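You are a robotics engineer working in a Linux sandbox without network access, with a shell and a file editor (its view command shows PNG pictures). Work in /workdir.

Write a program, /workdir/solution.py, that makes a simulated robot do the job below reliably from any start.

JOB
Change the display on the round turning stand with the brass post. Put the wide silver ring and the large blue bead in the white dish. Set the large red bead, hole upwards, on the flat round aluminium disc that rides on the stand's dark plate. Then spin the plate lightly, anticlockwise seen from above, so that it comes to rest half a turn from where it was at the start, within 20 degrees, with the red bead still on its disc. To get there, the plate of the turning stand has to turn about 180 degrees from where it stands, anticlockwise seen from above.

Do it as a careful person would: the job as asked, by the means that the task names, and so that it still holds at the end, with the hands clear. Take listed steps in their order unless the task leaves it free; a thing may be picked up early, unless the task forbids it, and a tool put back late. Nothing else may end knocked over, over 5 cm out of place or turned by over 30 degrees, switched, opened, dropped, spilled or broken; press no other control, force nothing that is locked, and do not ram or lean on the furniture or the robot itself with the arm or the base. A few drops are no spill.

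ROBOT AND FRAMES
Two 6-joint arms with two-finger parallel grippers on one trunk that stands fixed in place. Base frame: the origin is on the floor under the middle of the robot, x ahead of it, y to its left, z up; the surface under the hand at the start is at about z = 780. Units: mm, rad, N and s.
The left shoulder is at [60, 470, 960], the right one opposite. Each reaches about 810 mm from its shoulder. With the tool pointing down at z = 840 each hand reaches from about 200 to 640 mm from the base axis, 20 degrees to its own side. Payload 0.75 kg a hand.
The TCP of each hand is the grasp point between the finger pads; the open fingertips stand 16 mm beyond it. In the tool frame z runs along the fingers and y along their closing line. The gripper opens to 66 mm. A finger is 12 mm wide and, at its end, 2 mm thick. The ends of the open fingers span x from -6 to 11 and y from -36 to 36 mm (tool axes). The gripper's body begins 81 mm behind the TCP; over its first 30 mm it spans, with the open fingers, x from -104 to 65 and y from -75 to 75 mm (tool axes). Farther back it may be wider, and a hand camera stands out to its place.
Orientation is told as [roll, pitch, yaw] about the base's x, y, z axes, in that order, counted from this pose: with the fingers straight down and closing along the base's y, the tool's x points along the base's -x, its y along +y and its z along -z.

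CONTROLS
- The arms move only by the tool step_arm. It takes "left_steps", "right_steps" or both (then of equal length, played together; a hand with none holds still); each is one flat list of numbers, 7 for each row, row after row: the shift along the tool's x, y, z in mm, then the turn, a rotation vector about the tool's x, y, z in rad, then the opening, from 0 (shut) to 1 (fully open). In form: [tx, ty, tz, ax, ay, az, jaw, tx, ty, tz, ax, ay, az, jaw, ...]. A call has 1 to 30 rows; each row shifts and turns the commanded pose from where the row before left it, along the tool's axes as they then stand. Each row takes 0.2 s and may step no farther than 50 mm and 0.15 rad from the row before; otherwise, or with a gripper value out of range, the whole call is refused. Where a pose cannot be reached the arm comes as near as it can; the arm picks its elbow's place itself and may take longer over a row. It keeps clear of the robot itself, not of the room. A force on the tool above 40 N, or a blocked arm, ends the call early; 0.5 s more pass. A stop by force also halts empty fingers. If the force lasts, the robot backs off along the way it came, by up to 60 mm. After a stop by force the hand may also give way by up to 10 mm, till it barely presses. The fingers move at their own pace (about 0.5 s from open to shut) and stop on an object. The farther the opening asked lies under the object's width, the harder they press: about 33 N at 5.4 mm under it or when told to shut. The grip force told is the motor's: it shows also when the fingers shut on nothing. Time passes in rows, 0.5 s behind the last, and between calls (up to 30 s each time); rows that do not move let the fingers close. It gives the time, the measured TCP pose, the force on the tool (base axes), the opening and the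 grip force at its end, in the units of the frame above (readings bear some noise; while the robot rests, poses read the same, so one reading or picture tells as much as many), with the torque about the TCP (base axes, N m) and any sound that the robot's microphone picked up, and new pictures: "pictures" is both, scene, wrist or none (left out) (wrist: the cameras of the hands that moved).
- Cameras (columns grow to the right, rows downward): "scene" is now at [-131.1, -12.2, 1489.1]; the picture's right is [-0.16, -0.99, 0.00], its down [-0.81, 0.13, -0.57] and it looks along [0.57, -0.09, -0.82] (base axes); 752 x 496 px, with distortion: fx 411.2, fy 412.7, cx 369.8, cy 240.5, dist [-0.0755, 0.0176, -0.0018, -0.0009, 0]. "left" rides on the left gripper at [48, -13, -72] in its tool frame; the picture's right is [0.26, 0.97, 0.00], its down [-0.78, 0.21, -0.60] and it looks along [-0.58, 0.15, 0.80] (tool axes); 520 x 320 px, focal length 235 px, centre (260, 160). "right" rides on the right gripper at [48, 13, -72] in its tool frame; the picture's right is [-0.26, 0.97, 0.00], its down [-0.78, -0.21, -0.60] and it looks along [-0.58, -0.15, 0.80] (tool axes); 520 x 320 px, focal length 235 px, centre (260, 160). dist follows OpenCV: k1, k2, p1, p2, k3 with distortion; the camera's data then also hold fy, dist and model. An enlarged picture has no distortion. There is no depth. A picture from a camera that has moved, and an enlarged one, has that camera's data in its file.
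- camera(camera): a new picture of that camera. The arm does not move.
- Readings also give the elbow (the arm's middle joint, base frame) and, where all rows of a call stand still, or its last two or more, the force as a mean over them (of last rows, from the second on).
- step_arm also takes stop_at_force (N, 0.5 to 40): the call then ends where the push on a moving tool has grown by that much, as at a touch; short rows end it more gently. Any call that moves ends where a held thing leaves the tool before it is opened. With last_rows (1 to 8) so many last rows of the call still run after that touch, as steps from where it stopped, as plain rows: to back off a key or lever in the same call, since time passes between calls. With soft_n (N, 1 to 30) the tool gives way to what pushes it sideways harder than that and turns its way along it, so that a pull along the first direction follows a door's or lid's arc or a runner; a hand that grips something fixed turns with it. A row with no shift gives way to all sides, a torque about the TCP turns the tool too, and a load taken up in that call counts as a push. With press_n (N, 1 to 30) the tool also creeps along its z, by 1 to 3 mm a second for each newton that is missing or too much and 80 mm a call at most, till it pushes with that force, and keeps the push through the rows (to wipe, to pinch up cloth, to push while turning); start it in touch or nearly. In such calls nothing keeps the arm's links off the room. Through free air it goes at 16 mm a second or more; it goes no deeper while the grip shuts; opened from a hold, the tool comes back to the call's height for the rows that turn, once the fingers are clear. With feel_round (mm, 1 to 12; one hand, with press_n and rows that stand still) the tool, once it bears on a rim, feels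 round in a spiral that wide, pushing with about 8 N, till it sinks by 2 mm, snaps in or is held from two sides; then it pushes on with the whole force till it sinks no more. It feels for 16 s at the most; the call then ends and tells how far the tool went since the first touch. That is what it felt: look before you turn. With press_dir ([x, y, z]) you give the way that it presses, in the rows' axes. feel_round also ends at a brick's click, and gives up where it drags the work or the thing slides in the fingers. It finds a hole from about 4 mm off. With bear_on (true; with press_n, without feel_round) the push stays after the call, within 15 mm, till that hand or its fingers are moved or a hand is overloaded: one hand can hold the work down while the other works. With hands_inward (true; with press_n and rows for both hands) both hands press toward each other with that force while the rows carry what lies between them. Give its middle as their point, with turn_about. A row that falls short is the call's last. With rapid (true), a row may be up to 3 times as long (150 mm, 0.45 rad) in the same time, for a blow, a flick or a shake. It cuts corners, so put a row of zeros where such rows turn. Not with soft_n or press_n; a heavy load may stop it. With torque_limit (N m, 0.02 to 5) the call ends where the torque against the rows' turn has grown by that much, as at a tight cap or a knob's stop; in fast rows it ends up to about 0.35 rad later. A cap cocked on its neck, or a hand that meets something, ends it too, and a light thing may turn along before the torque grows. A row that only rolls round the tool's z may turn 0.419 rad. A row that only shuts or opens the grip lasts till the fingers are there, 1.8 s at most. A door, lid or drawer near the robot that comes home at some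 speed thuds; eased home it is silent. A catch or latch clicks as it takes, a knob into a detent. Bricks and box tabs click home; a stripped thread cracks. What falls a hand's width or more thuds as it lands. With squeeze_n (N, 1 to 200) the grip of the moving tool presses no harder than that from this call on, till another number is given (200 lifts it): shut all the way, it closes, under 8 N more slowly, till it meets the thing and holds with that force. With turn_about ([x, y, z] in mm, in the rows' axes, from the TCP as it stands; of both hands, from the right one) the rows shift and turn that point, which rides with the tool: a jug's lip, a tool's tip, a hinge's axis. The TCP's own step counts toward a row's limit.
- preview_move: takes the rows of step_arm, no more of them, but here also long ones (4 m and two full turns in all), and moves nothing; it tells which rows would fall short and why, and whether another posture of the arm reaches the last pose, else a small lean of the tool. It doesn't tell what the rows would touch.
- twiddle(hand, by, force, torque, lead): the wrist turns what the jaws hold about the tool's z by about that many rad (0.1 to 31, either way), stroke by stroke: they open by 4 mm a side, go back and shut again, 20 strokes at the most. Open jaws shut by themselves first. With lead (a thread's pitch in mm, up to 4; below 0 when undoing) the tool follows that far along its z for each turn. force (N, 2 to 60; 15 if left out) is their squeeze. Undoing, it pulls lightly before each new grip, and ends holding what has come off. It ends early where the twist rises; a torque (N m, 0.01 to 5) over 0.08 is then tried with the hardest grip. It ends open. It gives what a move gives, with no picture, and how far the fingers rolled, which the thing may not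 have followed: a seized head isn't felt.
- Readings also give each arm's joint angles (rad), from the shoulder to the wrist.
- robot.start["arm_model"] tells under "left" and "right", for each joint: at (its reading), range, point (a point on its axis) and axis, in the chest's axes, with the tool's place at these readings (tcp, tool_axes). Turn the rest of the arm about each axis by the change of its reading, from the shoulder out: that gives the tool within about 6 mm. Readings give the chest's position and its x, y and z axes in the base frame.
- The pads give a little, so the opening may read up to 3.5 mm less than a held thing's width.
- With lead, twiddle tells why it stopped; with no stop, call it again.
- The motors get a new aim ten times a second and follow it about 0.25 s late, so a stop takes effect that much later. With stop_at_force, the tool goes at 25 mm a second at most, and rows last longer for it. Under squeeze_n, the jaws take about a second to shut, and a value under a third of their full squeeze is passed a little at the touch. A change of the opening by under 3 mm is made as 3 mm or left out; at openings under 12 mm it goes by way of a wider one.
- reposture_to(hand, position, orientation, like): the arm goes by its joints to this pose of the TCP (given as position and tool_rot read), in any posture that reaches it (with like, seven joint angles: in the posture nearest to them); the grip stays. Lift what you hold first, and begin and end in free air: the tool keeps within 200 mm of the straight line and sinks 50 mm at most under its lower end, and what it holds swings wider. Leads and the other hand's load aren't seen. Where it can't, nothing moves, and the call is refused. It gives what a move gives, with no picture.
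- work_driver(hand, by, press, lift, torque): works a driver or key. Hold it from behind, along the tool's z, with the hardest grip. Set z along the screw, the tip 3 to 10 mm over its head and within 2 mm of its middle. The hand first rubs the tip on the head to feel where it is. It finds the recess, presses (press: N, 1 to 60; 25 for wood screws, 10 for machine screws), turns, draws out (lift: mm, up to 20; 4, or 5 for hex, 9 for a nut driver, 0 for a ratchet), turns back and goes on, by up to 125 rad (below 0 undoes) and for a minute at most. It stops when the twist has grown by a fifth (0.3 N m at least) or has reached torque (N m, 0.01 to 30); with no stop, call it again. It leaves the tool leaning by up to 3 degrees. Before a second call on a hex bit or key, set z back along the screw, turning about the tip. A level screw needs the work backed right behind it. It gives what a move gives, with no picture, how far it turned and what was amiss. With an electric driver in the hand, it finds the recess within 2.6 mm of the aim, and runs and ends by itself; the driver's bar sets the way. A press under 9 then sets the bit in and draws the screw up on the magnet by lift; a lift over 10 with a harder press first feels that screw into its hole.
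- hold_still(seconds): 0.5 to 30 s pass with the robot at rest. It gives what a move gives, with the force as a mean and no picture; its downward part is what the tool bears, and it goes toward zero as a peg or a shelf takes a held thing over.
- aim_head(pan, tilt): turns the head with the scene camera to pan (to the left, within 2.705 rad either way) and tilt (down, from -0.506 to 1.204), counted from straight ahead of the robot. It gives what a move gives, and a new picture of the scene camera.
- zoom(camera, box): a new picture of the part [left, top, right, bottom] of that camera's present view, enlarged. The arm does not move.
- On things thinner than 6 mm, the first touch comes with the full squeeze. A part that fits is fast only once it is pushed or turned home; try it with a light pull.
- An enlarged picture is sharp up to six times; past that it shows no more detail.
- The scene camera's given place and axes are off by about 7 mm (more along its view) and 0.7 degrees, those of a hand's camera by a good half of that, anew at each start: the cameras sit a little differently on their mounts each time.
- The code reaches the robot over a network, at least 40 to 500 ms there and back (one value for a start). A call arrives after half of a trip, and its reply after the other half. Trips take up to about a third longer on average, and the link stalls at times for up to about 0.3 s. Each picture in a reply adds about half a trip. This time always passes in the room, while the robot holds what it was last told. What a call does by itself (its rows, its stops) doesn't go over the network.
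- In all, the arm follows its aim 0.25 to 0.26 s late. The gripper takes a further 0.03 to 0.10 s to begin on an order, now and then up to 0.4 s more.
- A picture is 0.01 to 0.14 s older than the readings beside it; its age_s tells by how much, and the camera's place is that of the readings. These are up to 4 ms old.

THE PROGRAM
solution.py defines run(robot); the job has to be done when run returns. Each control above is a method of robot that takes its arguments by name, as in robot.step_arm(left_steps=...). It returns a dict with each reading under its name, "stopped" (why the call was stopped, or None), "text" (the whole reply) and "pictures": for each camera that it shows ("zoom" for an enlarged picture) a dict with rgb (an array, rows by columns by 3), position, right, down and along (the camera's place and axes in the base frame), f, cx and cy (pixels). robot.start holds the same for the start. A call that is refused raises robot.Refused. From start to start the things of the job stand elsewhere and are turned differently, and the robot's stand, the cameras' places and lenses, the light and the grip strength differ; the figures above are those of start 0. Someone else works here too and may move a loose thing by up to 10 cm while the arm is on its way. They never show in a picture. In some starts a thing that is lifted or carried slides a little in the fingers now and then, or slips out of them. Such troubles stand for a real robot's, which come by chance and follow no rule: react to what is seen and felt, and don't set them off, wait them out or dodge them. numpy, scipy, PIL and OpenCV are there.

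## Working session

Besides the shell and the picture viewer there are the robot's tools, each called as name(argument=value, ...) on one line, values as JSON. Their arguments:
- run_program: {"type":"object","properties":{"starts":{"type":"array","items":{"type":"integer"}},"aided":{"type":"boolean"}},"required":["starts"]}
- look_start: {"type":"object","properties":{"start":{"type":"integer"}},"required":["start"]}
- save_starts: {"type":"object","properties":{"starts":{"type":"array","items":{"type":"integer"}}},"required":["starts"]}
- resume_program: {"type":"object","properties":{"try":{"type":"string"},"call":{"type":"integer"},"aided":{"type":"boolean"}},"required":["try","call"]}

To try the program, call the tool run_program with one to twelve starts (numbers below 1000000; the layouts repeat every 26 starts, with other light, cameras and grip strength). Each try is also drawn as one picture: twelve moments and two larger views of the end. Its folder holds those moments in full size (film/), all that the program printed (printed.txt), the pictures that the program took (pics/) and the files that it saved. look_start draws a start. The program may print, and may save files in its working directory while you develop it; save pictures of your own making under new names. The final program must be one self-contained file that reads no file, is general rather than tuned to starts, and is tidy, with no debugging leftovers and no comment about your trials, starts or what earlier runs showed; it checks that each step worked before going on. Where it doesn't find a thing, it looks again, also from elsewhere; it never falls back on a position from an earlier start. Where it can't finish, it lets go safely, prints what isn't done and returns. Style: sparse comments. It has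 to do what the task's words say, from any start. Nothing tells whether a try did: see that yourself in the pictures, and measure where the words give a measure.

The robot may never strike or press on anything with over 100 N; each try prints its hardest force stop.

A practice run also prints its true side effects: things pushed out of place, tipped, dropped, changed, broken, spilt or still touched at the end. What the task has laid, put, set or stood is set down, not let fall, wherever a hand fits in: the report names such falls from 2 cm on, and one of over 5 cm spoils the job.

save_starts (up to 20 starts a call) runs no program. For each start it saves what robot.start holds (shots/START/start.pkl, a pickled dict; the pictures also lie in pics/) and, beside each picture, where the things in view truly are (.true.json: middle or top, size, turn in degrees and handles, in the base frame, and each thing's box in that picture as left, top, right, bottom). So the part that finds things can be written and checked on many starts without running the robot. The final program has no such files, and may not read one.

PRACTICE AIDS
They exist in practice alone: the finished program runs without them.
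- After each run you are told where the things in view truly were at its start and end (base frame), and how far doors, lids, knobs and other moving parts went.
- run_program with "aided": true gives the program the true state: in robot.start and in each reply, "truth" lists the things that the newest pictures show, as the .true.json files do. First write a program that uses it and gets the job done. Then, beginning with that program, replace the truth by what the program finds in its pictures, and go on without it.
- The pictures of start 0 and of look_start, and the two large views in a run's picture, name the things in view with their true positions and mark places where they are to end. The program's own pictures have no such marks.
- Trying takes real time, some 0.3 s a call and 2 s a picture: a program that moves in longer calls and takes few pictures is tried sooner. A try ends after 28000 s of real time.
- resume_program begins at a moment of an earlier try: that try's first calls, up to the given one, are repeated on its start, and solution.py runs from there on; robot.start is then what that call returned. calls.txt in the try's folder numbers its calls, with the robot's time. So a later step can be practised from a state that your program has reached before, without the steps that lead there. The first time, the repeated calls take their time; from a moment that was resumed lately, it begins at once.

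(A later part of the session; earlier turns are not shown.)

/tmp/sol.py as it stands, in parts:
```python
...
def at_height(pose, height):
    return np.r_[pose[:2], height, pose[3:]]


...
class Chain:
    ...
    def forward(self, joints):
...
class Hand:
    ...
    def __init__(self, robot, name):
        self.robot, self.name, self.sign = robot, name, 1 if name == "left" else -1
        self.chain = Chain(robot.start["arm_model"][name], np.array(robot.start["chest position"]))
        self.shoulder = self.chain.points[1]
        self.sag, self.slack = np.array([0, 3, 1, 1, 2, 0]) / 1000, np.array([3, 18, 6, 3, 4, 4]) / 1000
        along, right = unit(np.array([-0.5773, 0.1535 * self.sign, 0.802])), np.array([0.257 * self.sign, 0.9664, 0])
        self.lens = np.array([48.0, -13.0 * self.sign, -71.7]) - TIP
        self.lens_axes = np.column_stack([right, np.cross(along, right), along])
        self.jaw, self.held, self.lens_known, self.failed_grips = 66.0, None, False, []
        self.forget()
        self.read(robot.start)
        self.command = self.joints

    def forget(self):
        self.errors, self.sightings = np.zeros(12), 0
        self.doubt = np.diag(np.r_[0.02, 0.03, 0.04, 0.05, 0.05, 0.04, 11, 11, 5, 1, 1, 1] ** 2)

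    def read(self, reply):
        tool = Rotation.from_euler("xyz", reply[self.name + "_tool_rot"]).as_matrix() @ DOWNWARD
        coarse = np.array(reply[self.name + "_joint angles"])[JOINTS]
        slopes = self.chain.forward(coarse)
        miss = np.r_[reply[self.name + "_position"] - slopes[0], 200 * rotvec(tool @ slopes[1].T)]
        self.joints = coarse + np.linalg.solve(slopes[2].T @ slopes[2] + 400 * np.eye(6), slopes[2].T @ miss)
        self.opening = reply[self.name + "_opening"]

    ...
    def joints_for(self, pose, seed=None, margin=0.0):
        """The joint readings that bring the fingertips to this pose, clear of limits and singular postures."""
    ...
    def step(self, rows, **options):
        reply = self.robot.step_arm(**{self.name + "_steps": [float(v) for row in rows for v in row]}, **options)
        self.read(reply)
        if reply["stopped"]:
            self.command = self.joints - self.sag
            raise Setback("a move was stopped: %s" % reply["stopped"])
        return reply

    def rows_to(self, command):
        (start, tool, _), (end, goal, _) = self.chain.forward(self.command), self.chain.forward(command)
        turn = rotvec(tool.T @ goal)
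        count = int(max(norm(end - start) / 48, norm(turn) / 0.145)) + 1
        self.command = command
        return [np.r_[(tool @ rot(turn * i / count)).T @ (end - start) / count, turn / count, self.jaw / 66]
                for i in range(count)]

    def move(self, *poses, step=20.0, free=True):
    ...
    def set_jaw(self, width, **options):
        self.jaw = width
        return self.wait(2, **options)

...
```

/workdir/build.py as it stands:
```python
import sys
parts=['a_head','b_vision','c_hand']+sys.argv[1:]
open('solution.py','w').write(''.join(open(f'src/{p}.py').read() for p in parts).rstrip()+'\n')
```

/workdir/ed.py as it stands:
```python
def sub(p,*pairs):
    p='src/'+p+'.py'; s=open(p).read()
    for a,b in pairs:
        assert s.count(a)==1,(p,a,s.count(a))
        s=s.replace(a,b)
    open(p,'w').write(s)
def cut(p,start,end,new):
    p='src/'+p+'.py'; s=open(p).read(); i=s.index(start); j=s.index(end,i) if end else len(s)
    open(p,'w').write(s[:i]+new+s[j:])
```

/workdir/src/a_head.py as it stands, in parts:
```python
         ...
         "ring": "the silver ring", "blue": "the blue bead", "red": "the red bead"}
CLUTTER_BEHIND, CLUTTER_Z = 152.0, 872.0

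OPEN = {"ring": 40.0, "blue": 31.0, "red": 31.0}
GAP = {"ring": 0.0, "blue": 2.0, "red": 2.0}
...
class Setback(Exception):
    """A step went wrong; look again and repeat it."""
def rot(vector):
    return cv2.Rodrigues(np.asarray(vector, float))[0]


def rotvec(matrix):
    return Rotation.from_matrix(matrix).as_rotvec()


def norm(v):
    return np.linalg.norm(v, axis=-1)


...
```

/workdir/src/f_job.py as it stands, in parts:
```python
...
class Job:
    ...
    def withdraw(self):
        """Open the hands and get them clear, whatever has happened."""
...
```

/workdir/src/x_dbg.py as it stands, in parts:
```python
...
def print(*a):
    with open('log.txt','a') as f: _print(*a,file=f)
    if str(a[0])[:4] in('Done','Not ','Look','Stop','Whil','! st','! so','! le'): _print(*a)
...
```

run_program(starts=[5], aided=true)

```text
start 5: the program ran to its end; ended at 34 s after 39 calls; force stops 0; side effects: none; picture: runs/023_start5/film.png
truly, at the start (base frame, mm): wide silver ring middle [393.0, -56.0, 815.0], turned -172.0 degrees; trinket dish middle [324.0, 72.0, 792.0], turned 21.0 degrees; large blue ceramic bead middle [382.0, -153.0, 819.0], turned 120.0 degrees; large red ceramic bead middle [269.0, -172.0, 787.0], turned -118.0 degrees; aluminium pendant blank middle [310.0, -96.0, 813.0], turned -43.0 degrees; plate of the turning stand middle [360.0, -100.0, 813.0], turned to -0.0 degrees (shut 0.0, open 360.0); start key of the UV lamp middle [565.0, 25.0, 869.0], slid to -0.0 (shut 0.0, open 2.0); turning display stand middle [360.0, -100.0, 790.0], turned -90.0 degrees; tray of the UV lamp middle [565.0, 65.0, 802.0], slid to 0.0 (shut 0.0, open 92.0); UV resin lamp middle [595.0, 65.0, 824.0], turned -90.0 degrees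; mould of pink resin gel middle [505.0, 200.0, 788.0], turned -90.0 degrees; silver flower link middle [559.0, -301.0, 789.0], turned -114.0 degrees; silver flower link middle [558.0, -315.0, 787.0], turned -48.0 degrees; silver flower link middle [572.0, -294.0, 788.0], turned -42.0 degrees; spool of rust brown waxed thread middle [610.0, -355.0, 805.0], turned -90.0 degrees; bead box middle [630.0, -400.0, 805.0], turned -90.0 degrees
truly, at the end (base frame, mm): wide silver ring middle [393.0, -56.0, 815.0], turned -172.0 degrees; trinket dish middle [324.0, 72.0, 792.0], turned 21.0 degrees; large blue ceramic bead middle [382.0, -153.0, 819.0], turned 120.0 degrees; large red ceramic bead middle [269.0, -172.0, 787.0], turned -118.0 degrees; aluminium pendant blank middle [310.0, -96.0, 813.0], turned -43.0 degrees; plate of the turning stand middle [360.0, -100.0, 813.0], turned to -0.0 degrees (shut 0.0, open 360.0); turning display stand middle [360.0, -100.0, 790.0], turned -90.0 degrees; lever of the embossing press middle [577.0, 352.0, 1015.0], turned to -0.0 degrees (shut 0.0, open 76.0); ram of the press middle [575.0, 390.0, 927.0], slid to -0.0 (shut 0.0, open 40.0); mould of pink resin gel middle [505.0, 200.0, 788.0], turned -90.0 degrees; pink thread end middle [501.0, -337.0, 784.0]; start key of the UV lamp middle [565.0, 25.0, 869.0], slid to -0.0 (shut 0.0, open 2.0); silver flower link middle [561.0, -293.0, 787.0], turned -10.0 degrees; silver flower link middle [559.0, -301.0, 789.0], turned -114.0 degrees; silver flower link middle [558.0, -315.0, 787.0], turned -48.0 degrees; silver flower link middle [572.0, -294.0, 788.0], turned -42.0 degrees
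truly, parts that move: plate of the turning stand turns from 0 (shut) to 360 (open) degrees: -0 at the start, -0 to -0 on the way, -0 at the end; start key of the UV lamp slides from 0 (shut) to 2 (open) mm: -0 at the start, -0 to -0 on the way, -0 at the end; tray of the UV lamp slides from 0 (shut) to 92 (open) mm: 0 at the start, 0 to 0 on the way, 0 at the end; lever of the embossing press turns from 0 (shut) to 76 (open) degrees: -0 at the start, -0 to -0 on the way, -0 at the end; ram of the press slides from 0 (shut) to 40 (open) mm: -0 at the start, -0 to -0 on the way, -0 at the end
l short: row 2 (row 2: the arm would meet the robot's body; short by 30.0 mm and 0.0 rad; no clear posture reaches the last pose from here)
180 790 [ 199.1 -123.3  805.1] right hand would fall short: row 2 (row 2: the arm would meet the robot's body; short by 22.0 mm and 0.0 rad; no clear posture reaches the last pose from here)
180 805 [ 199.5 -123.5  820. ] right hand would fall short: row 1 (row 1: the arm would meet the robot's body; short by 9.0 mm and 0.0 rad; no clear posture reaches the last pose from here; it does with the tool turned by [-0.227, 0.471, 0.052] rad about the base axes)
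190 779 [ 209.  -123.3  794.1] right hand would fall short: row 2 (row 2: the arm would meet the robot's body; short by 22.0 mm and 0.0 rad; no clear posture reaches the last pose from here; it does with the tool turned by [-0.227, 0.471, 0.052] rad about the base axes)
190 790 [ 209.2 -123.4  805.1] right hand would fall short: row 1 (row 1: the arm would meet the robot's body; short by 12.0 mm and 0.0 rad; no clear posture reaches the last pose from here; it does with the tool turned by [-0.105, 0.244, 0.035] rad about the base axes)
190 805 [ 209.5 -123.6  820. ] every row is in reach
200 779 [ 219.  -123.4  794.1] right hand would fall short: row 2 (row 2: the arm would meet the robot's body; short by 10.0 mm and 0.0 rad; no clear posture reaches the last pose from here; it does with the tool turned by [-0.244, 0.087, -0.017] rad about the base axes)
200 790 [ 219.2 -123.5  805.1] every row is in reach
200 805 [ 219.5 -123.7  820. ] every row is in reach
210 779 [ 229.1 -123.5  794.1] every row is in reach
210 790 [ 229.3 -123.6  805.1] every row is in reach
210 805 [ 229.6 -123.8  820. ] every row is in reach
220 779 [ 239.2 -123.6  794.2] every row is in reach
220 790 [ 239.3 -123.7  805.1] every row is in reach
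220 805 [ 239.6 -123.9  820. ] every row is in reach
STEP 6 cmd [ 214.9 -126.   824.9] got [217.4, -127.5, 823.5] []
STEP 5 cmd [ 215.6 -122.1  806.5] got [217.7, -125.3, 812.2] []
STEP 4 cmd [ 215.1 -122.1  804.9] got [217.7, -125.2, 812.1] []
STEP 4 cmd [ 214.6 -122.1  803.3] got [217.8, -125.1, 812.1] []
STEP 4 cmd [ 213.9 -122.6  801.5] got [217.8, -125.0, 812.1] []
[ 2.3 -1.5 14.2  0.   0.   0. ]
STEP 7 cmd [ 213.4 -122.2  789.2] got [217.8, -124.9, 812.1] []
[ 2.3 -1.4 14.2  0.   0.   0. ]
STEP 2 cmd [ 213.4 -122.2  789.2] got [217.9, -124.8, 812.0] []
STEP 6 cmd [ 211.6 -130.2  847.3] got [213.0, -133.0, 869.0] []
[-0.4 -1.2 17.1 -0.   0.   0. ]
```

```bash
cd /workdir && head -c 3500 runs/023_start5/printed.txt
```

```text
{'stand': array([ 342.4, -110.1,  812. ]), 'dish': array([306.2,  59.5, 804. ]), 'disc': array([ 292.9, -106.3,  813.5]), 'red': array([ 253.1, -182.3,  787. ]), 'blue': array([ 363.8, -162.7,  819. ]), 'ring': array([373.5, -67. , 815. ])} [ -0.    0.   -0.    0.    0.   -0.  -15.9 -16.4   3.8   0.1   0.1  -0.2]
STEP 12 cmd [ 213.7 -130.   853.3] got [214.5, -129.7, 852.4] []
{'stopped': None, 'text': "right hand would fall short: row 2 (row 2: the arm would meet the robot's body; short by 16.0 mm and 0.0 rad; no clear posture reaches the last pose from here; it does with the tool turned by [-0.105, 0.244, 0.035] rad about the base axes)", 'right hand would fall short': "row 2 (row 2: the arm would meet the robot's body; short by 16.0 mm and 0.0 rad; no clear posture reaches the last pose from here; it does with the tool turned by [-0.105, 0.244, 0.035] rad about the base axes)", 'truth': [{'name': 'wide silver ring', 'centre': [393.0, -56.0, 815.0], 'size': [29.0, 28.0, 6.0], 'yaw': -172.0, 'tilt': 0, 'foot_top_z': [812.0, 818.0]}, {'name':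 'trinket dish', 'centre': [324.0, 72.0, 792.0], 'size': [110.0, 110.0, 24.0], 'yaw': 21.0, 'tilt': 0, 'foot_top_z': [780.0, 804.0]}, {'name': 'large blue ceramic bead', 'centre': [382.0, -153.0, 819.0], 'size': [18.0, 18.0, 14.0], 'yaw': 120.0, 'tilt': 0, 'foot_top_z': [812.0, 826.0]}, {'name': 'large red ceramic bead', 'centre': [269.0, -172.0, 787.0], 'size': [18.0, 18.0, 14.0], 'yaw': -118.0, 'tilt': 0, 'foot_top_z': [780.0, 794.0]}, {'name': 'aluminium pendant blank', 'centre': [310.0, -96.0, 813.0], 'size': [38.0, 38.0, 3.0], 'yaw': -43.0, 'tilt': 0, 'foot_top_z': [812.0, 815.0]}, {'name': 'plate of the turning stand', 'centre': [360.0, -100.0, 813.0], 'handles': [[360.0, -100.0, 893.0]], 'moves': 'turns', 'axis': [0.0, 0.0, 1.0], 'pivot': [360.0, -100.0, 780.0], 'now': -0.0, 'shut_open': [0.0, 360.0]}, {'name': 'turning display stand', 'centre': [360.0, -100.0, 790.0], 'size': [130.0, 130.0, 20.0], 'yaw': -90.0, 'tilt': 0, 'foot_top_z': [780.0, 800.0]}, {'name': 'lever of the embossing press', 'centre': [577.0, 352.0, 1015.0], 'handles': [[551.0, 352.0, 1086.0]], 'moves': 'turns', 'axis': [0.0, -1.0, 0.0], 'pivot': [608.0, 352.0, 930.0], 'now': -0.0, 'shut_open': [0.0, 76.0]}, {'name': 'ram of the press', 'centre': [575.0, 390.0, 927.0], 'moves': 'slides', 'axis': [0.0, 0.0, -1.0], 'now': -0.0, 'shut_open': [0.0, 40.0]}, {'name': 'mould of pink resin gel', 'centre': [505.0, 200.0, 788.0], 'size': [52.0, 52.0, 16.0], 'yaw': -90.0, 'tilt': 0, 'foot_top_z': [780.0, 796.0]}, {'name': 'pink thread end', 'centre': [501.0, -337.0, 784.0], 'corners': [[521.0, -335.0, 784.0], [521.0, -335.0, 784.0], [481.0, -340.0, 784.0], [481.0, -340.0, 784.0]], 'top_z': 784.0}, {'name': 'start key of the UV lamp', 'centre': [565.0, 25.0, 869.0], 'handles': [[565.0, 25.0, 870.0]], 'moves':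 'slides', 'axis': [0.0, 0.0, -1.0], 'now': -0.0, 'shut_open': [0.0, 2.0]}, {'name': 'silver flower link', 'centre': [561.0, -293.0, 787.0], 'size': [20.0, 14.0, 1.0], 'yaw': -10.0, 'tilt': 0, 'foot_top_z': [786.0, 788.0]}, {'name': 'silver flower link', 'centre': [559.0, -301.0, 789.0], 'size': [20.0, 14.0, 1.0], 'yaw': -114.0, 'tilt': 9, 'foot_top_z': [787.0, 791.0]}, {'name': 'silver flower link', 'centre': [558.0, -315.0, 787.0], 'size': [20.0, 14.0, 1.0], 'yaw': -48.0, 'tilt': 0, 'foot_top_z': [786.0, 787.0]}, {'name': 'silver flower link', 'centre': [572.0, -294.0, 788.0], 'size': [20.0, 14.0, 1.0], 'yaw': -42.0, 'tilt': 12, 
```

```bash
cd /workdir && cat > src/x_keep.py <<'EOF'

def run(robot):
    np.set_printoptions(precision=1,suppress=True,linewidth=200)
    job=Job(robot); job.withdraw(); hand=job.hands[1]
    def preview(poses):
        keep=hand.command; rows=[]; j=None
        for p in poses:
            j=hand.joints_for(p,j)
            if j is None: return None
            (start, tool, _), (end, goal, _) = hand.chain.forward(keep), hand.chain.forward(j); keep=j
            rows.append(np.r_[tool.T@(end-start),rotvec(tool.T@goal),hand.jaw/66])
        return robot.preview_move(right_steps=[float(v) for row in rows for v in row])['text']
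    def least(y,z,pitch,side):
        lo,hi=120.,280.
        for _ in range(6):
            x=(lo+hi)/2; p=np.array([x,y,z,pitch,0,np.radians(side)])
            t=preview([np.array([280,y,900,pitch,0,np.radians((side+180)/2)]),at_height(p,900),p])
            if t is None: return None
            if 'every row' in t: hi=x
            else: lo=x
        return hi
    with open('log.txt','w') as f:
        for jaw in (31.,66.):
            hand.jaw=jaw; hand.set_jaw(jaw)
            for pitch in (0.,0.3,0.6) if jaw==31 else (0.,):
                print('jaw',jaw,'pitch',pitch,[(side,least(-140,774,pitch,side)) for side in (130,180,225,270,315,360)],file=f)
        hand.set_jaw(31.)
        for side in (180,270):
            print('side',side,[(z,least(-140,z,0,side)) for z in (760,785,795,805,815,830)],file=f)
        print([(y,least(y,774,0,180)) for y in (0,-250,-300,-350,-400)],file=f)
EOF
python build.py d_bench e_plan f_job x_keep
```

```text
(no output)
```

run_program(starts=[5], aided=true)

```text
start 5: the program ran to its end; ended at 48 s after 251 calls; force stops 0; side effects: none; picture: runs/024_start5/film.png
truly, at the start (base frame, mm): wide silver ring middle [393.0, -56.0, 815.0], turned -172.0 degrees; trinket dish middle [324.0, 72.0, 792.0], turned 21.0 degrees; large blue ceramic bead middle [382.0, -153.0, 819.0], turned 120.0 degrees; large red ceramic bead middle [269.0, -172.0, 787.0], turned -118.0 degrees; aluminium pendant blank middle [310.0, -96.0, 813.0], turned -43.0 degrees; plate of the turning stand middle [360.0, -100.0, 813.0], turned to -0.0 degrees (shut 0.0, open 360.0); start key of the UV lamp middle [565.0, 25.0, 869.0], slid to -0.0 (shut 0.0, open 2.0); turning display stand middle [360.0, -100.0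, 790.0], turned -90.0 degrees; tray of the UV lamp middle [565.0, 65.0, 802.0], slid to 0.0 (shut 0.0, open 92.0); UV resin lamp middle [595.0, 65.0, 824.0], turned -90.0 degrees; mould of pink resin gel middle [505.0, 200.0, 788.0], turned -90.0 degrees; silver flower link middle [559.0, -301.0, 789.0], turned -114.0 degrees; silver flower link middle [558.0, -315.0, 787.0], turned -48.0 degrees; silver flower link middle [572.0, -294.0, 788.0], turned -42.0 degrees; spool of rust brown waxed thread middle [610.0, -355.0, 805.0], turned -90.0 degrees; bead box middle [630.0, -400.0, 805.0], turned -90.0 degrees
truly, at the end (base frame, mm): wide silver ring middle [393.0, -56.0, 815.0], turned -172.0 degrees; trinket dish middle [324.0, 72.0, 792.0], turned 21.0 degrees; large blue ceramic bead middle [382.0, -153.0, 819.0], turned 120.0 degrees; large red ceramic bead middle [269.0, -172.0, 787.0], turned -118.0 degrees; aluminium pendant blank middle [310.0, -96.0, 813.0], turned -43.0 degrees; plate of the turning stand middle [360.0, -100.0, 813.0], turned to -0.0 degrees (shut 0.0, open 360.0); lever of the embossing press middle [577.0, 352.0, 1015.0], turned to -0.0 degrees (shut 0.0, open 76.0); ram of the press middle [575.0, 390.0, 927.0], slid to -0.0 (shut 0.0, open 40.0); turning display stand middle [360.0, -100.0, 790.0], turned -90.0 degrees; mould of pink resin gel middle [505.0, 200.0, 788.0], turned -90.0 degrees; spool of rust brown waxed thread middle [610.0, -355.0, 805.0], turned -90.0 degrees; spool of purple and white waxed thread middle [611.0, -456.0, 805.0], turned -90.0 degrees; bead box middle [630.0, -400.0, 805.0], turned -90.0 degrees; brass bangle middle [330.0, -700.0, 784.0], turned -90.0 degrees; spool of black waxed thread middle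 [651.0, -378.0, 804.0], turned -90.0 degrees; tray of the UV lamp middle [565.0, 65.0, 802.0], slid to 0.0 (shut 0.0, open 92.0)
truly, parts that move: plate of the turning stand turns from 0 (shut) to 360 (open) degrees: -0 at the start, -0 to -0 on the way, -0 at the end; start key of the UV lamp slides from 0 (shut) to 2 (open) mm: -0 at the start, -0 to -0 on the way, -0 at the end; tray of the UV lamp slides from 0 (shut) to 92 (open) mm: 0 at the start, 0 to 0 on the way, 0 at the end; lever of the embossing press turns from 0 (shut) to 76 (open) degrees: -0 at the start, -0 to -0 on the way, -0 at the end; ram of the press slides from 0 (shut) to 40 (open) mm: -0 at the start, -0 to -0 on the way, -0 at the end
```

```bash
cd /workdir && cat runs/024_start5/log.txt
```

```text
jaw 31.0 pitch 0.0 [(130, 217.5), (180, 192.5), (225, 215.0), (270, 215.0), (315, 222.5), (360, 200.0)]
jaw 31.0 pitch 0.3 [(130, 235.0), (180, 217.5), (225, 235.0), (270, 217.5), (315, 207.5), (360, 185.0)]
jaw 31.0 pitch 0.6 [(130, 245.0), (180, 280.0), (225, 265.0), (270, 217.5), (315, 197.5), (360, 180.0)]
jaw 66.0 pitch 0.0 [(130, 230.0), (180, 192.5), (225, 227.5), (270, 232.5), (315, 235.0), (360, 200.0)]
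side 180 [(760, 200.0), (785, 190.0), (795, 187.5), (805, 185.0), (815, 182.5), (830, 177.5)]
side 270 [(760, 217.5), (785, 212.5), (795, 207.5), (805, 202.5), (815, 200.0), (830, 122.5)]
[(0, 192.5), (-250, 195.0), (-300, 195.0), (-350, 195.0), (-400, 197.5)]
```

```bash
cd /workdir && cut -c1-250 runs/022_start5/log.txt | sed 's/  */ /g' | tail -n +90 | grep -v grain
```

```text
* plan blue left 7.2 [ 196.4 -144.5 784.2] p 0.45 102 dish [307.1 39.4 792.2] p 0.45 119
 lens left [ 43.6 -13.5 -88.9]
 look 41 l stand OK [137 140] rest [140 140] tip [-16.2 -8.6 -1.8] tgt [0. 0.] call 174
 look 42 l stand OK [125 126] rest [192 192] tip [-0.7 -2.2 0.7] tgt [0. 0.1] call 176
 look 43 l blue OK [46 48] rest [70 78] tip [ 0.1 -0.8 -1.2] tgt [-3.9 -0.9] call 178
 look 44 l blue OK [42 48] rest [21 25] tip [ 0.3 -0.2 -0.3] tgt [ 0.1 -0. ] call 180
 lower 16.4 [6.4 3.5]
Looking again, because a finger came down on something
SEEN stand [ 360 -100 813] e[-17.3 -10. ] dish [324 72 792] e[-0.5 -2.6] disc [310 -95 813] e[ 0.4 -0.2] red [ 269 -172 787] e[ 1.5 -0.3] blue [ 211 -132 787] e[ 2.8 -0.7] ring [394 -57 815] e[-2.2 -0.6] hole 5 turned -1.0 -1.1 missing [] call 19
* plan blue right 7.2 [ 196.6 -143.5 782.8] p 0.15 97 dish [306.1 41.7 790.8] p 0.15 274
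 look 45 r stand FAILED [24 62] rest [111 164] tip [ 0.1 -0.2 -0.1] tgt [0.1 0. ] call 195
 look 46 r stand FAILED [23 59] rest [109 160] tip [ 0.1 -0.3 0. ] tgt [0.1 0. ] call 197
 look 47 r stand FAILED [23 59] rest [110 158] tip [ 0. -0.1 -0. ] tgt [0. 0.] call 199
 look 48 r stand FAILED [21 58] rest [110 156] tip [-0.1 -0.2 -0.1] tgt [0. 0.] call 201
Looking again, because the hand's camera does not find the stand
SEEN stand [ 360 -100 813] e[-17.3 -10. ] dish [324 72 792] e[-0.5 -2.6] disc [310 -95 813] e[ 0.4 -0.2] red [ 269 -172 787] e[ 1.5 -0.3] blue [ 211 -132 787] e[ 2.8 -0.9] ring [394 -57 815] e[-2.2 -0.6] hole 5 turned -1.0 -1.1 missing [] call 20
* plan blue right 7.2 [ 195.9 -143.4 782.8] p 0.15 397 dish [306.1 41.7 790.8] p 0.15 274
 look 49 r stand OK [19 35] rest [ 93 132] tip [-13.1 -24.8 -3.8] tgt [0. 0.] call 209
 look 50 r stand OK [20 36] rest [ 92 134] tip [ 0.1 -1.3 0.9] tgt [0. 0.] call 211
 look 51 r blue FAILED [0 8] rest [ 27 107] tip [-0.3 0.6 1.5] tgt [0. 0.] call 214
Looking again, because the blue bead is not where it was
SEEN stand [ 360 -100 813] e[-17.3 -10. ] dish [324 72 792] e[-0.5 -2.6] disc [310 -95 813] e[ 0.4 -0.2] red [ 269 -172 787] e[ 1.5 -0.2] blue [ 211 -132 787] e[ 2.8 -0.8] ring [394 -57 815] e[-2.2 -0.6] hole 5 turned -1.0 -1.1 missing [] call 22
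* plan blue left 6.4 [ 197.7 -144.1 784.2] p 0.45 132 dish [307.1 39.4 792.2] p 0.45 119
 look 52 l stand OK [138 140] rest [144 144] tip [-15.3 -8.3 -1.8] tgt [-0. 0.] call 222
 look 53 l stand OK [127 127] rest [194 194] tip [-0.9 -2.4 1.2] tgt [0. 0.1] call 224
 look 54 l blue OK [33 48] rest [61 62] tip [ 0.3 -1.3 -0.2] tgt [-2.2 -0.7] call 226
 look 55 l blue FAILED [23 48] rest [55 65] tip [-0. -0.1 0.1] tgt [-0.2 -0. ] call 228
Looking again, because the blue bead is not where it was
SEEN stand [ 360 -100 813] e[-17.3 -10. ] dish [324 72 792] e[-0.5 -2.6] disc [310 -95 813] e[ 0.4 -0.2] red [ 269 -172 787] e[ 1.5 -0.3] blue [ 211 -132 787] e[ 2.8 -0.8] ring [394 -57 815] e[-2.2 -0.5] hole 5 turned -1.0 -1.1 missing [] call 23
* plan blue left 6.4 [ 196. -144.5 784.2] p 0.45 72 dish [307.1 39.4 792.2] p 0.45 119
 look 56 l stand OK [136 139] rest [144 144] tip [-16.2 -8.6 -1.4] tgt [0. 0.] call 238
 look 57 l stand OK [126 127] rest [193 193] tip [-0.4 -2.3 0.8] tgt [-0. 0.1] call 240
 look 58 l blue OK [48 48] rest [84 84] tip [ 0. -0.4 -0.9] tgt [-4.6 -1.3] call 242
 look 59 l blue OK [44 48] rest [10 10] tip [-0.3 -0.3 -0.3] tgt [-0.3 0.1] call 244
 lower 2.6 [0.3 0.8]
 look 60 l blue OK [38 48] rest [0 0] tip [-0.1 -0.1 0.1] tgt [0.4 1.2] call 251
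 closed 16.8
 look 61 l dish OK [44 44] rest [75 75] tip [-2.4 1.8 1.5] tgt [-0.8 1.9] call 259
 look 62 l dish OK [31 31] rest [66 90] tip [-0.1 -0.2 0.3] tgt [-0.7 0.9] call 264
 lower -0.7 [-0.5 0.6]
SEEN stand [ 360 -100 813] e[-17.3 -10. ] dish [326 71 792] e[-0.7 -2.3] disc [310 -95 813] e[ 0.4 -0.2] red [ 269 -172 787] e[ 1.5 -0.2] blue [323 54 795] e[-0.1 -1.7] ring [394 -57 815] e[-2.2 -0.5] hole 2 turned -1.0 -1.1 missing [] call 276 t
* plan ring right 4.9 [374.3 -68.6 812.8] p 0.15 82 dish [308.2 73.2 788.8] p 0.15 260
 look 63 r stand FAILED [ 9 52] rest [ 0 48] tip [0. 0. 0.] tgt [ 0. -0.] call 278
 look 64 r stand FAILED [ 9 60] rest [ 0 48] tip [ 0. -0. -0.1] tgt [ 0. -0.] call 280
 look 65 r stand FAILED [ 9 54] rest [ 0 48] tip [ 0. -0.1 -0. ] tgt [ 0. -0.] call 282
 look 66 r stand FAILED [10 53] rest [ 0 48] tip [-0. -0. 0.1] tgt [ 0. -0.] call 284
Looking again, because the hand's camera does not find the stand
SEEN stand [ 360 -100 813] e[-17.3 -10. ] dish [326 71 792] e[-0.7 -2.4] disc [310 -95 813] e[ 0.4 -0.2] red [ 269 -172 787] e[ 1.5 -0.3] blue [323 54 795] e[-0.1 -1.6] ring [394 -57 815] e[-2.2 -0.6] hole 5 turned -1.0 -1.1 missing [] call 288 t
* plan ring left 4.7 [374.5 -69.5 813.5] p 0.3 90 dish [308.9 73.9 789.5] p 0.3 241
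 look 67 l stand OK [140 141] rest [144 144] tip [-16.1 -8.6 -2. ] tgt [0. 0.] call 290
 look 68 l stand OK [131 133] rest [238 238] tip [-0.8 -1.8 0.1] tgt [0. 0.] call 292
 look 69 l ring OK [48 48] rest [87 95] tip [ 1. 0.7 -0.7] tgt [1.6 1. ] call 294
 look 70 l ring OK [48 48] rest [71 80] tip [ 0.1 0. -0.9] tgt [ 0. -0.1] call 296
 look 71 l ring OK [47 47] rest [67 80] tip [ 0.1 -0.1 -0.1] tgt [ 0.2 -0.1] call 301
 lower 1.5 [ 1.9 -1.1]
 closed 28.0
! drop ring [361.3 -34.5 825.1]
 closed 0.0
Looking again, because dropped on purpose
SEEN stand [ 360 -100 813] e[-17.4 -10. ] dish [326 71 792] e[-0.6 -2.3] disc [311 -89 813] e[ 0.4 -0.6] red [ 269 -172 787] e[ 1.6 -0.3] blue [323 54 795] e[-0. -1.6] ring [383 -6 783] e[-2.8 -2.2] tilt 180 hole 5 turned -8.5 -8.4 missing [] c
* plan ring left 1.7 [363.9 -18.4 780.8] p 0.15 166 dish [308. 71.1 788.8] p 0.15 91
 look 72 l stand OK [138 139] rest [126 126] tip [-16.1 -8.5 -1.7] tgt [0. 0.] call 321
 look 73 l stand OK [130 130] rest [225 225] tip [-0.9 -2. 0.8] tgt [0.1 0. ] call 323
 look 74 l ring OK [48 48] rest [46 46] tip [ 0.2 1.3 -0.5] tgt [1.9 2.5] call 325
 look 75 l ring OK [48 48] rest [35 35] tip [-0.1 0.2 -0. ] tgt [0.4 0.5] call 327
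! stopped call 332 stopped in row 7 (left hand): the force on the tool passed its limit at 40 N (the readings are from after the stop); the commanded pose is now the measured one | clock: 587.5 left_position: [398.5, -10.9, 830.7] left_tool_rot: [-0.
Looking again, because a move was stopped: stopped in row 7 (left hand): the force on the tool passed its limit at 40 N (the readings are from after the stop); the commanded pose is now the measured one
SEEN stand [ 360 -100 813] e[-17.6 -10.2] dish [326 71 792] e[-0.4 -2.2] disc [316 -76 813] e[ 0.5 -0. ] red [ 269 -172 787] e[ 1.8 -0.1] blue [323 54 795] e[ 0.2 -1.4] ring [383 -6 783] e[-2.5 -2. ] tilt 180 hole 5 turned -25.0 -25.3 missing []
* plan ring right 1.4 [363.2 -17.2 780.8] p 0.15 251 dish [308.2 73.2 788.8] p 0.15 260
 look 76 r stand OK [16 32] rest [ 0 48] tip [-11.8 21.3 -3.9] tgt [ 0. -0.] call 341
 look 77 r stand FAILED [15 31] rest [ 0 62] tip [0. 0. 0.] tgt [0. 0.] call 343
 look 78 r stand OK [15 29] rest [ 0 63] tip [-0.8 -1.4 1.1] tgt [-0. 0.] call 345
! stopped call 347 stopped in row 6 (right hand): the arm was blocked (arm near the robot's body); the commanded pose is now the measured one | clock: 610.4 left_position: [296.3, 345.9, 985.0] left_tool_rot: [-0.082, -0.274, 0.053] left_contact_forc
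Looking again, because a move was stopped: stopped in row 6 (right hand): the arm was blocked (arm near the robot's body); the commanded pose is now the measured one
SEEN stand [ 360 -100 813] e[-17.6 -10.2] dish [326 71 792] e[-0.4 -2.2] disc [316 -76 813] e[ 0.5 -0. ] red [ 269 -172 787] e[ 1.9 -0.1] blue [323 54 795] e[ 0.2 -1.4] ring [383 -6 783] e[-2.5 -2. ] tilt 180 hole 5 turned -25.0 -25.3 missing []
* plan ring right 1.1 [363.9 -18.5 780.8] p 0.15 161 dish [308.2 73.2 788.8] p 0.15 260
 look 79 r stand OK [124 124] rest [54 56] tip [-18.9 -12.5 6.3] tgt [0. 0.] call 353
 look 80 r stand OK [130 131] rest [122 122] tip [-3.3 1.2 -2.7] tgt [ 0.1 -0.1] call 355
! stopped call 356 stopped in row 11 (right hand): the force on the tool passed its limit at 40 N (the readings are from after the stop); the commanded pose is now the measured one | clock: 635.1 left_position: [297.1, 345.7, 986.1] left_tool_rot: [-
Looking again, because a move was stopped: stopped in row 11 (right hand): the force on the tool passed its limit at 40 N (the readings are from after the stop); the commanded pose is now the measured one
Stopped, because too many steps went wrong
Not done: the silver ring is not seen in the dish; the red bead is not seen upright on the disc; the plate was last seen turned by -25 degrees
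```

```bash
cd /workdir && cp -r src src_v3 && cat > /tmp/e.py <<'EOF'
import sys; sys.path.insert(0,'/workdir')
from ed import *
sub('a_head',("CLUTTER_BEHIND, CLUTTER_Z = 152.0, 872.0\n","CLUTTER_BEHIND, CLUTTER_Z = 152.0, 872.0\nBODY_X, BODY_Z = 180.0, 820.0\n"))
sub('c_hand',
("""            self.command = self.joints - self.sag
            raise Setback("a move was stopped: %s" % reply["stopped"])
        return reply

    def rows_to(self, command):
        (start, tool, _), (end, goal, _) = self.chain.forward(self.command), self.chain.forward(command)
        turn = rotvec(tool.T @ goal)
        count = int(max(norm(end - start) / 48, norm(turn) / 0.145)) + 1
        self.command = command
        return [np.r_[(tool @ rot(turn * i / count)).T @ (end - start) / count, turn / count, self.jaw / 66]
                for i in range(count)]
""","""            self.command = self.joints
            raise Setback("a move was stopped: %s" % reply["stopped"])
        return reply

    def play(self, commands):
        \"\"\"Go through these joint commands, unless the robot says that it would fall short.\"\"\"
        rows, aims = [], []
        for start, end in zip([self.command] + commands, commands):
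            count = int(np.abs(end - start).sum() / 0.1) + 1 if not self.fits(self.row(start, end)) else 1
            aims += list(np.linspace(start, end, count + 1)[1:])
        for begin in range(0, len(aims), 30):
            pass
"""))
EOF
cat t5.py | head -40; cat lib.sh
```

```text
import pickle,json,numpy as np,time,sys
sys.path.insert(0,'/tmp')
import sol as S
np.set_printoptions(precision=2,suppress=True,linewidth=220)
NAMES={'wide silver ring':'ring','large blue ceramic bead':'blue','large red ceramic bead':'red','aluminium pendant blank':'disc','trinket dish':'dish','plate of the turning stand':'stand'}
class R: pass
def setup(s):
    r=R(); r.start=pickle.load(open(f'shots/{s}/start.pkl','rb')); B=S.Bench(); T={}
    for c in ['scene','left','right']:
        for t in json.load(open(f'shots/{s}/pics/000_{c}.true.json'))['things']:
            if t['name'] in NAMES: T[NAMES[t['name']]]=np.array(t['centre'])
    for n in ('stand','dish','disc','ring','blue','red'):
        if n in T: B.places[n]=B.resting(n,T[n])
    return B,[S.Hand(r,n) for n in('left','right')]
def one(s):
    B,H=setup(s); out=f'{s:2d} '; t=time.time()
    for _ in range(7):
        w=[n for n in('ring','blue') if n in B.places and not B.in_place(n)] or [n for n in('red',) if not B.in_place(n)]
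        if not w: break
        try: o=S.plan(B,H,w)
        except S.Setback as e: out+=' FAIL '+str(e); break
        out+=f' | {o.name} {o.hand.name[0]} {o.merit:.1f} p{o.take[3]} {np.degrees(o.take[5]):.0f}>{np.degrees(o.leave[5]):.0f} {o.base}'
        B.places[o.name]=o.spot
    return out+f' {time.time()-t:.0f}s'
if __name__=='__main__':
    from multiprocessing import Pool
    for l in Pool(4).map(one,range(26)): print(l)
#!/bin/bash
cat src/a_head.py src/b_vision.py src/c_hand.py src/d_bench.py src/e_plan.py src/f_job.py > /tmp/sol.py
```

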